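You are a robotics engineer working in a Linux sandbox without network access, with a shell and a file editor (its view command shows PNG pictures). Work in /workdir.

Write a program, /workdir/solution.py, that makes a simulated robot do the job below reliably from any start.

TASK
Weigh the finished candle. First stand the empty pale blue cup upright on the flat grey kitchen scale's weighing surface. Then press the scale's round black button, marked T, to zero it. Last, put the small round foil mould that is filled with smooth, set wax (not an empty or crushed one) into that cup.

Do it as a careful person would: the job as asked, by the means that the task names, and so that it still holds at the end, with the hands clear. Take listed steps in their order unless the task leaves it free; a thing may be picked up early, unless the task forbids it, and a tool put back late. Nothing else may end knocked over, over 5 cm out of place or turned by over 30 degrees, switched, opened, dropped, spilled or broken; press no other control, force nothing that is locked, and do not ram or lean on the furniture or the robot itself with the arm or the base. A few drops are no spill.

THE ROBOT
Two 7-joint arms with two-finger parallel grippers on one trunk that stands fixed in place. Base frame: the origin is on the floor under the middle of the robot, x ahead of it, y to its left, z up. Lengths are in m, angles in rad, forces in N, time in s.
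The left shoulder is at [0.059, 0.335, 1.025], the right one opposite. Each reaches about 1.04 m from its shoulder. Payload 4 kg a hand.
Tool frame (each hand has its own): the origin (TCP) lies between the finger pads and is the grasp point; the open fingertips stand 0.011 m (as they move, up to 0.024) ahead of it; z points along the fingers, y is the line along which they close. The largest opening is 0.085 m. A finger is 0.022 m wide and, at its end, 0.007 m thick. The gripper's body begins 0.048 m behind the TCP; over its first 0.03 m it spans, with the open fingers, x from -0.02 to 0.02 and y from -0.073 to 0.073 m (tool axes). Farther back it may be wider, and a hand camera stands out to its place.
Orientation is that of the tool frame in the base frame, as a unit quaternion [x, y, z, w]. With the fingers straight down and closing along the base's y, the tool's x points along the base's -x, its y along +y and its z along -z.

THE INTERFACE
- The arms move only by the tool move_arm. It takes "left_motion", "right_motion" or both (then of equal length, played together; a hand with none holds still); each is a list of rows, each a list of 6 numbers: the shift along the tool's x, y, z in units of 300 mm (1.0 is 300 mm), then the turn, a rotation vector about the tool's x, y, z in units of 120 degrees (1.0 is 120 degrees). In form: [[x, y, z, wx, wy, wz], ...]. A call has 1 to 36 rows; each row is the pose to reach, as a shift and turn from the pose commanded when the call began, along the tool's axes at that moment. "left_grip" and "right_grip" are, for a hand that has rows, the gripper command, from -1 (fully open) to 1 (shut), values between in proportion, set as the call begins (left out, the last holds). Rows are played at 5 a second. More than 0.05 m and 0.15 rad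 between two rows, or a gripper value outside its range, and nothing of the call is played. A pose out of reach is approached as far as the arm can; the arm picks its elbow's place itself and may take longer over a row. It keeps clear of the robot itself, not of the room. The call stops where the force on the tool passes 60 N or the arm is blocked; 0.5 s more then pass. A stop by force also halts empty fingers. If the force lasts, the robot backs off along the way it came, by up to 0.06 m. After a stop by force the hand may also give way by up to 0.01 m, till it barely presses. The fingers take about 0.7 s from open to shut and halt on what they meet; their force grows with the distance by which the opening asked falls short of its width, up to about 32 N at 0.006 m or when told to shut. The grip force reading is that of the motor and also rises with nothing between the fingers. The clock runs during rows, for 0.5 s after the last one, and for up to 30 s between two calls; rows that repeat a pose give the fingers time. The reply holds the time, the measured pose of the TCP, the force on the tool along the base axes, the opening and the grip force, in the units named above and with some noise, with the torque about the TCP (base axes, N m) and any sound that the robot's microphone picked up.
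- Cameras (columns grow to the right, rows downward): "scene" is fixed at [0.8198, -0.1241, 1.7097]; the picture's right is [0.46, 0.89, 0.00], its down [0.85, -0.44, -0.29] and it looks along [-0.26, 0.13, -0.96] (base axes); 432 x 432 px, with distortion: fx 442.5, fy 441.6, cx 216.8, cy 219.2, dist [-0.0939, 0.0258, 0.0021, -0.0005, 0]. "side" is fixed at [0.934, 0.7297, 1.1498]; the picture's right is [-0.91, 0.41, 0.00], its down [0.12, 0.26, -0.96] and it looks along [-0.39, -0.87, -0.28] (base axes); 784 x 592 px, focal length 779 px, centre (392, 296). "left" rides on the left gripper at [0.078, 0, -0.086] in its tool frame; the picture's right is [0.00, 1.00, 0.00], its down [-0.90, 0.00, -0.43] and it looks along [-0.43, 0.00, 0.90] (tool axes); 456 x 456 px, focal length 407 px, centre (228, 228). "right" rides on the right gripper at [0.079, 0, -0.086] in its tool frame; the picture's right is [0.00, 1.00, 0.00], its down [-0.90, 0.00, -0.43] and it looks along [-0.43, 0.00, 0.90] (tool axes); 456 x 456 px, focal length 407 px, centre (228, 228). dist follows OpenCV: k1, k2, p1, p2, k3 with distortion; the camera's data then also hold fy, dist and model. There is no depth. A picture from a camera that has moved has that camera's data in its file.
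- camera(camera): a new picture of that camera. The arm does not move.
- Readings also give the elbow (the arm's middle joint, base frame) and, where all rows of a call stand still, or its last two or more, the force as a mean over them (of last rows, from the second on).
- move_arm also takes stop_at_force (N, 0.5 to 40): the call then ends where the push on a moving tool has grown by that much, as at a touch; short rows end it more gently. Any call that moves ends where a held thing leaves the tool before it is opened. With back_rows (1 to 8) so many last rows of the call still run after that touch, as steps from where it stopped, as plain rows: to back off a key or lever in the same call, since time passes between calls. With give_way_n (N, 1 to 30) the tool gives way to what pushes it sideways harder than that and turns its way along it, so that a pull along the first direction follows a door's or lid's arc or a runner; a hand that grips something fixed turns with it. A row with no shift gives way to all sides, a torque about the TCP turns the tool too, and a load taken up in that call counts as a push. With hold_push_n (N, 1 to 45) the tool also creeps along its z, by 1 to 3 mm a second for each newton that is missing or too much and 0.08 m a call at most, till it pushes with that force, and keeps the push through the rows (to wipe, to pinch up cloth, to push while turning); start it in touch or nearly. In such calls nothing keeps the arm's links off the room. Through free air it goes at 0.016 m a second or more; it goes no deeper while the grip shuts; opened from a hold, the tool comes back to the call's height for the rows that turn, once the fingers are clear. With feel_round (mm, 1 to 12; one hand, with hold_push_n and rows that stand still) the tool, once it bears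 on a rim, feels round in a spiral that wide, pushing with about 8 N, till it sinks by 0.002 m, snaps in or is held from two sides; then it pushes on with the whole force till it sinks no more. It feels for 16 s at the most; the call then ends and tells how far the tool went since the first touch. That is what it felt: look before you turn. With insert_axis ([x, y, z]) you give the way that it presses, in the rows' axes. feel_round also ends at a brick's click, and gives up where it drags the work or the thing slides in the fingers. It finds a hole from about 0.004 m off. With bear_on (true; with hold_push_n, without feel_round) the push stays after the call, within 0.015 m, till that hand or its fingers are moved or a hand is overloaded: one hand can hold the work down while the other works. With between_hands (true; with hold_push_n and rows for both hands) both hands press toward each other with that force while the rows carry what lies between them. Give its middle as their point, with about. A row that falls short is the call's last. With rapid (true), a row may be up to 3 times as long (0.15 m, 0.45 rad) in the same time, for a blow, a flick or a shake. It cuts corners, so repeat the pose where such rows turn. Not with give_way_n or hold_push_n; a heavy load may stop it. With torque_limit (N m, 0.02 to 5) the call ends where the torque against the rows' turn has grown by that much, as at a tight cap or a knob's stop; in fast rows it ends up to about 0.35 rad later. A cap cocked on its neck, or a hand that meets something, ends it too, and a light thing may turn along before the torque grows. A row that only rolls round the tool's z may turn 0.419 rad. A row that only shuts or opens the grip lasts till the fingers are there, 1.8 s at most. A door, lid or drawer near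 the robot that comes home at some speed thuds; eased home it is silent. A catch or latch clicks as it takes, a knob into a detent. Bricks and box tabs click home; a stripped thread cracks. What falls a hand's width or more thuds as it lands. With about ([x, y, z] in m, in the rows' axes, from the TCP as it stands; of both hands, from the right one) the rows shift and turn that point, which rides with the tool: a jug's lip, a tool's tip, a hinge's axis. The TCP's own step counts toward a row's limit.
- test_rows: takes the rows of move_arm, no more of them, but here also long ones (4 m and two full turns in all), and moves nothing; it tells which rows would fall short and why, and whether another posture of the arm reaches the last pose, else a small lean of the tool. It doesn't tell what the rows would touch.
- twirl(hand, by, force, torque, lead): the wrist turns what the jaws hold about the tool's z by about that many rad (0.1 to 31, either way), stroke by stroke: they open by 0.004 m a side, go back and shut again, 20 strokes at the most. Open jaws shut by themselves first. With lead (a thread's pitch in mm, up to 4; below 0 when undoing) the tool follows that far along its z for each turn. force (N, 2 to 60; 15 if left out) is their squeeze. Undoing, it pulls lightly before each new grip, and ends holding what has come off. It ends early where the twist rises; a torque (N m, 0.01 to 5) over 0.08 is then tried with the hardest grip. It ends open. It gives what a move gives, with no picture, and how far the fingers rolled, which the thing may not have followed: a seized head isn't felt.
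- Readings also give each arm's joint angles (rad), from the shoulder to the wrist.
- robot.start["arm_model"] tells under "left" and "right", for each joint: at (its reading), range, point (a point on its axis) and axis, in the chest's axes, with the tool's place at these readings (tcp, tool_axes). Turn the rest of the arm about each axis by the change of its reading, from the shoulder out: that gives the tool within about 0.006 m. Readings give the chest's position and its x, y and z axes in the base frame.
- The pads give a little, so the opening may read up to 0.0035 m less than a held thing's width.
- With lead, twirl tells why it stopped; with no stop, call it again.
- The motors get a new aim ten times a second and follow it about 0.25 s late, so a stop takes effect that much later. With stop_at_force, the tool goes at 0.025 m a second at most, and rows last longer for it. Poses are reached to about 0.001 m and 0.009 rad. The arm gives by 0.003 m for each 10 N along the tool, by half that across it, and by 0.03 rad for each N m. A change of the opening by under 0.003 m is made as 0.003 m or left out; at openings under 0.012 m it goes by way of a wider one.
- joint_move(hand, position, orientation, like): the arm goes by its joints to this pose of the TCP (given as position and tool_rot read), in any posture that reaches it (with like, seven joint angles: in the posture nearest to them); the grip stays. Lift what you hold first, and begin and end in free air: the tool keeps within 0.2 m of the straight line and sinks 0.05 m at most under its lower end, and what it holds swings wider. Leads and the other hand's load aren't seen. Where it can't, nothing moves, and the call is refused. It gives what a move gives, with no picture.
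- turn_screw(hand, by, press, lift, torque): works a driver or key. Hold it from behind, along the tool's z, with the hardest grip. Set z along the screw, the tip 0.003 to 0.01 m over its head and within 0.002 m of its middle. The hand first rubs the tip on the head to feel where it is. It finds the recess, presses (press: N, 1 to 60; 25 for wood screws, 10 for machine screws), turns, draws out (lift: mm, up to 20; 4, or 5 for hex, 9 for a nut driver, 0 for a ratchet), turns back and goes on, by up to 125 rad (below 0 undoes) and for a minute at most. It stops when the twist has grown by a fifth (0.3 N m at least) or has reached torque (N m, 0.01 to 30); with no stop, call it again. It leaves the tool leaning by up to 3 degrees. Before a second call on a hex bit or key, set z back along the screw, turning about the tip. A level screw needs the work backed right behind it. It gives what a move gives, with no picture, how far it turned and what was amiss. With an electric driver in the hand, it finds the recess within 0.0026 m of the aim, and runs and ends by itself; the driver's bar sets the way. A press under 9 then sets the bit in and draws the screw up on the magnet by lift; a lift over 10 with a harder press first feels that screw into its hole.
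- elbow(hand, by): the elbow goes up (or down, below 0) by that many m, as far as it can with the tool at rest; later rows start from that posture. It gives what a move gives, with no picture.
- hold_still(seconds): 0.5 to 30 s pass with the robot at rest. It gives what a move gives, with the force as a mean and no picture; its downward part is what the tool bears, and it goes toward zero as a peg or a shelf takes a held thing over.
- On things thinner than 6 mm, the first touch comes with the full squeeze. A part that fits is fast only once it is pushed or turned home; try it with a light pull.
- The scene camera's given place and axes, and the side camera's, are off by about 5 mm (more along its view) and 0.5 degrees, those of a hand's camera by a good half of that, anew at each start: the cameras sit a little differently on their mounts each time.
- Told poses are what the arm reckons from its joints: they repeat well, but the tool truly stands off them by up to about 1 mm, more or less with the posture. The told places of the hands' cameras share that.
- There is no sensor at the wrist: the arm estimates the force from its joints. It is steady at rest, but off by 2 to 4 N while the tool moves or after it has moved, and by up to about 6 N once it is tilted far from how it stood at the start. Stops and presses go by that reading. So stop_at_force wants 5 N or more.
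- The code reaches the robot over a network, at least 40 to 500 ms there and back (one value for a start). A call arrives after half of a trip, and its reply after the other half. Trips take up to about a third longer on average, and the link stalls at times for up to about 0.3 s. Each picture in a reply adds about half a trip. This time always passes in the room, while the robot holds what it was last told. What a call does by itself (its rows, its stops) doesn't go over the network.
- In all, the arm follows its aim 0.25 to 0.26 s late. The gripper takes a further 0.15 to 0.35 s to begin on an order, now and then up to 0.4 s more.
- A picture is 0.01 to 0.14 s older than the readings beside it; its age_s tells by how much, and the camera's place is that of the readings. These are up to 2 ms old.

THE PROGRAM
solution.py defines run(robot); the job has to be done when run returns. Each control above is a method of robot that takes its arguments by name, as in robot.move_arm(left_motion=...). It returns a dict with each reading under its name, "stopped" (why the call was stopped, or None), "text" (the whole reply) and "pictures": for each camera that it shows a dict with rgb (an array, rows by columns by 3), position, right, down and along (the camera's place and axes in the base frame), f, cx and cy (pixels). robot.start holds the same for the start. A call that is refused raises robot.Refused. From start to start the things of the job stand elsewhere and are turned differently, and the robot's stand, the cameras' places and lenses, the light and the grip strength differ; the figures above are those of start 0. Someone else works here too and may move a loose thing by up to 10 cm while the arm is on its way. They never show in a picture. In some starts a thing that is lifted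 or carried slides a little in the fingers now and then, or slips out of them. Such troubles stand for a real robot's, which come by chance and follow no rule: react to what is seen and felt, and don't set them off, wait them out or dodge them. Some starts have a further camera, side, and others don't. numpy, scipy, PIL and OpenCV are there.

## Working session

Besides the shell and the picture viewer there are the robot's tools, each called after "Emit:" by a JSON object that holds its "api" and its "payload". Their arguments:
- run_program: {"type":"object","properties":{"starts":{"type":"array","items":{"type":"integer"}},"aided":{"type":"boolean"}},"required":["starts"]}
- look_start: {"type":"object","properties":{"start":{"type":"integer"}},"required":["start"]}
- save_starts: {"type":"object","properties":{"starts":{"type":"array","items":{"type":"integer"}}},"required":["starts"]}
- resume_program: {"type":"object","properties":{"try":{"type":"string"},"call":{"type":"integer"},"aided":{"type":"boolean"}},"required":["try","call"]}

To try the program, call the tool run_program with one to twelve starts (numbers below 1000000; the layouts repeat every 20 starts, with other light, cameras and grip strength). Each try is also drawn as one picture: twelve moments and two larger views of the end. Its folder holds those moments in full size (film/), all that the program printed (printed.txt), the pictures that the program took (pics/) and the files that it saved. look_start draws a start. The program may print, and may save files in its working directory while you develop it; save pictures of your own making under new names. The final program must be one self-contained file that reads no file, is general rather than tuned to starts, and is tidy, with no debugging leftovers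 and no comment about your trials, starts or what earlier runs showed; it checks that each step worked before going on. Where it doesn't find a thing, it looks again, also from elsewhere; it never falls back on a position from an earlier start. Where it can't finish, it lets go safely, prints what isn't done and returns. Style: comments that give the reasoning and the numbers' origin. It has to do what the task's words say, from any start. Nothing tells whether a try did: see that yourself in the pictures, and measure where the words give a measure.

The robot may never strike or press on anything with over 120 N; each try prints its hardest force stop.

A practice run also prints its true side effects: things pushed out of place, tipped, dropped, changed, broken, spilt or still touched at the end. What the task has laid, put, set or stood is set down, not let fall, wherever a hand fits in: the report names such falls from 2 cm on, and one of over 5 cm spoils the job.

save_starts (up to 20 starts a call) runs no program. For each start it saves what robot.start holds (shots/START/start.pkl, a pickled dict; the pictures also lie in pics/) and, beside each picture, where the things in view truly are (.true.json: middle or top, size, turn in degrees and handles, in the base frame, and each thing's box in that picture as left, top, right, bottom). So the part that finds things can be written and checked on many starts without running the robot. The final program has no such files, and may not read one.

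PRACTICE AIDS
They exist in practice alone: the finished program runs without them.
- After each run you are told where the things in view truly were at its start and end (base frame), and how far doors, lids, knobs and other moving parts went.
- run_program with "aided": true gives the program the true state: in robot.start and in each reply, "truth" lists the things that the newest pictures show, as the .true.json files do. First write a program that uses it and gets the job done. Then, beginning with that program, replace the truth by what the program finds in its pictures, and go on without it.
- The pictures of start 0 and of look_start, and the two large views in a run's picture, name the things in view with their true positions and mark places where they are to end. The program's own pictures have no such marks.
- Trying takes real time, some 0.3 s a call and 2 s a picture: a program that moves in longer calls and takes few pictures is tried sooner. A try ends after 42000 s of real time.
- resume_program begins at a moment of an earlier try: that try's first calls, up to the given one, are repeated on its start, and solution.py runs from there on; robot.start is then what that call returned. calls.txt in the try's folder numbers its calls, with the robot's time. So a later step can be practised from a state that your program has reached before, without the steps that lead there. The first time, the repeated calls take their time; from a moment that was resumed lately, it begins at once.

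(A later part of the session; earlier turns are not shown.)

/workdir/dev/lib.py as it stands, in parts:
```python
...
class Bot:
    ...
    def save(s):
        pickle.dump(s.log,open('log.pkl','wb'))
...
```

View /workdir/dev/z.png

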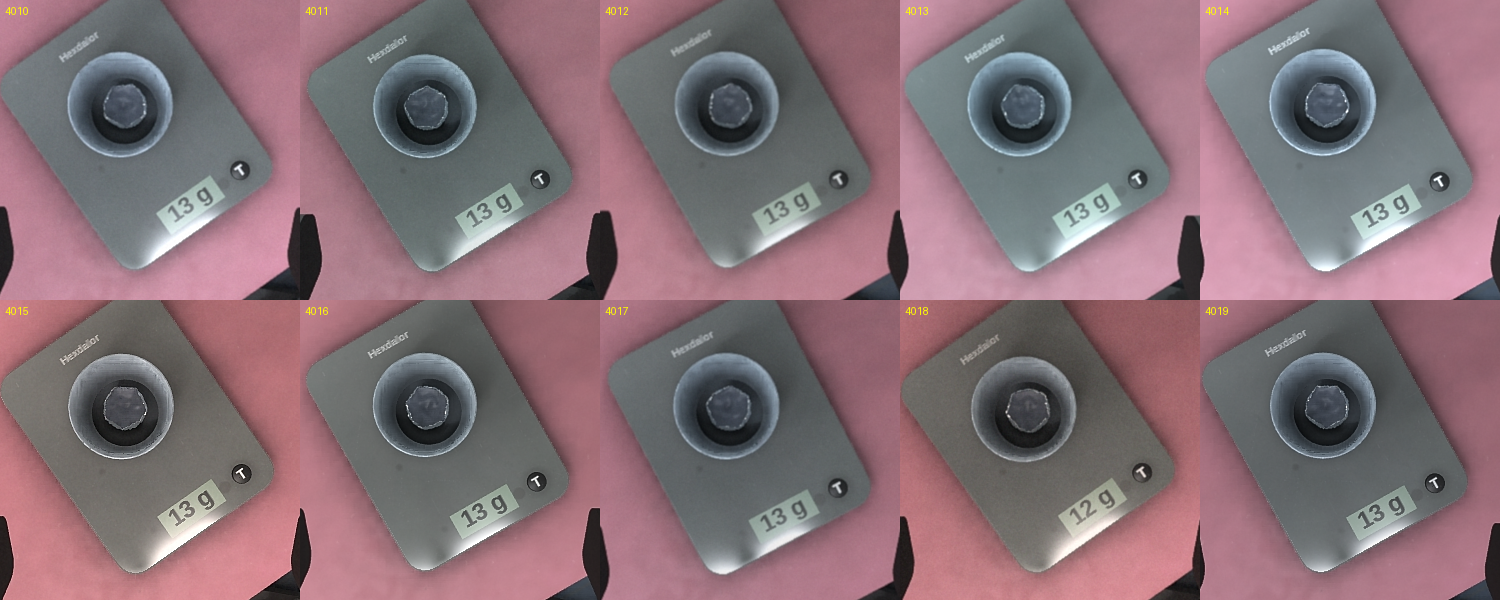

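```bash
cd /workdir && cmp solution.py runs/055_start4019/solution.py && cmp solution.py runs/054_start4000/solution.py && echo same; grep -n -i "truth\|pickle\|open(\|imwrite\|trial\|start [0-9]" solution.py; python -m pyflakes solution.py; python - <<'EOF'
import glob
from PIL import Image, ImageDraw
rows=[('055_start4018',slice(6,14)),('054_start4003',slice(-11,-3)),('055_start4016',slice(-11,-3))]
S=200; W=Image.new('RGB',(S*8,S*3))
for r,(d,sl) in enumerate(rows):
    for i,f in enumerate(sorted(glob.glob(f'runs/{d}/pics/*_left.png'))[sl]):
        im=Image.open(f).convert('RGB').resize((S,S),Image.LANCZOS); ImageDraw.Draw(im).text((5,5),d[-4:]+' '+f[-12:-9],fill=(255,255,0)); W.paste(im,(i*S,r*S))
W.save('dev/z.png')
EOF
```

```text
same
python3.13: No module named pyflakes
```

View /workdir/dev/z.png

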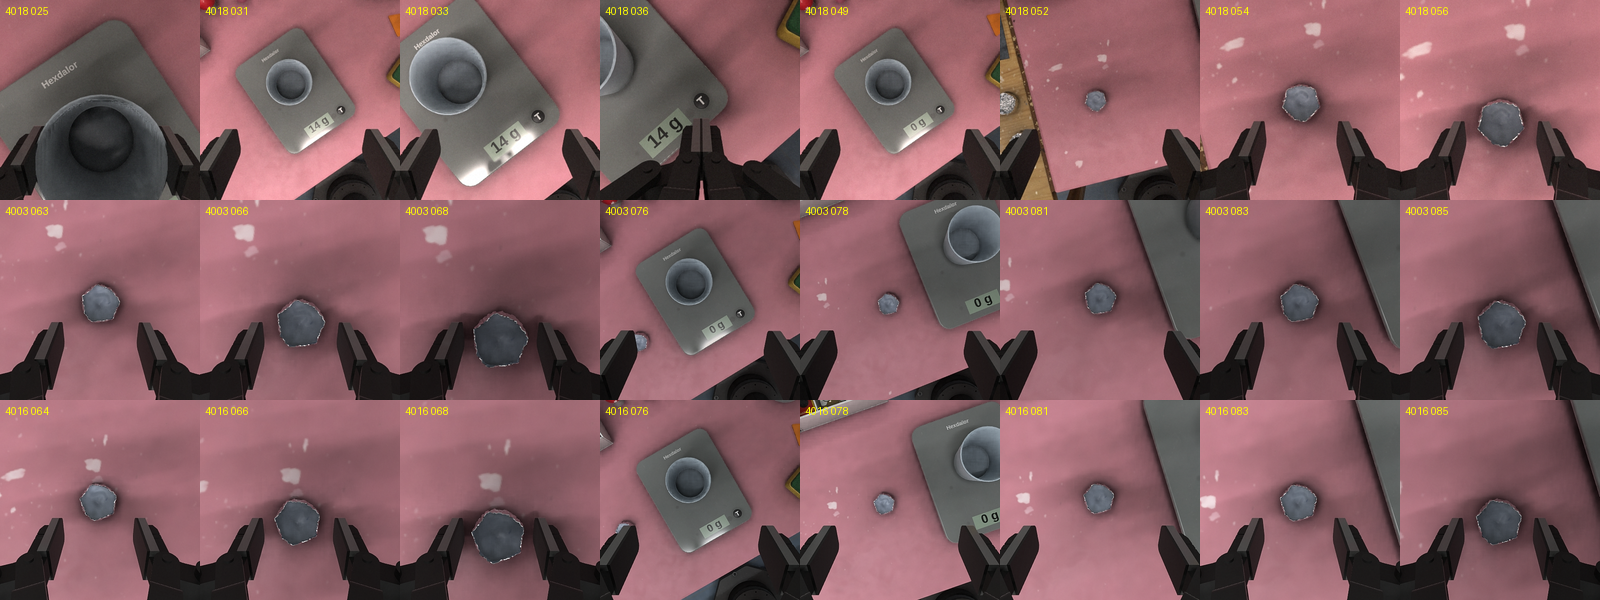

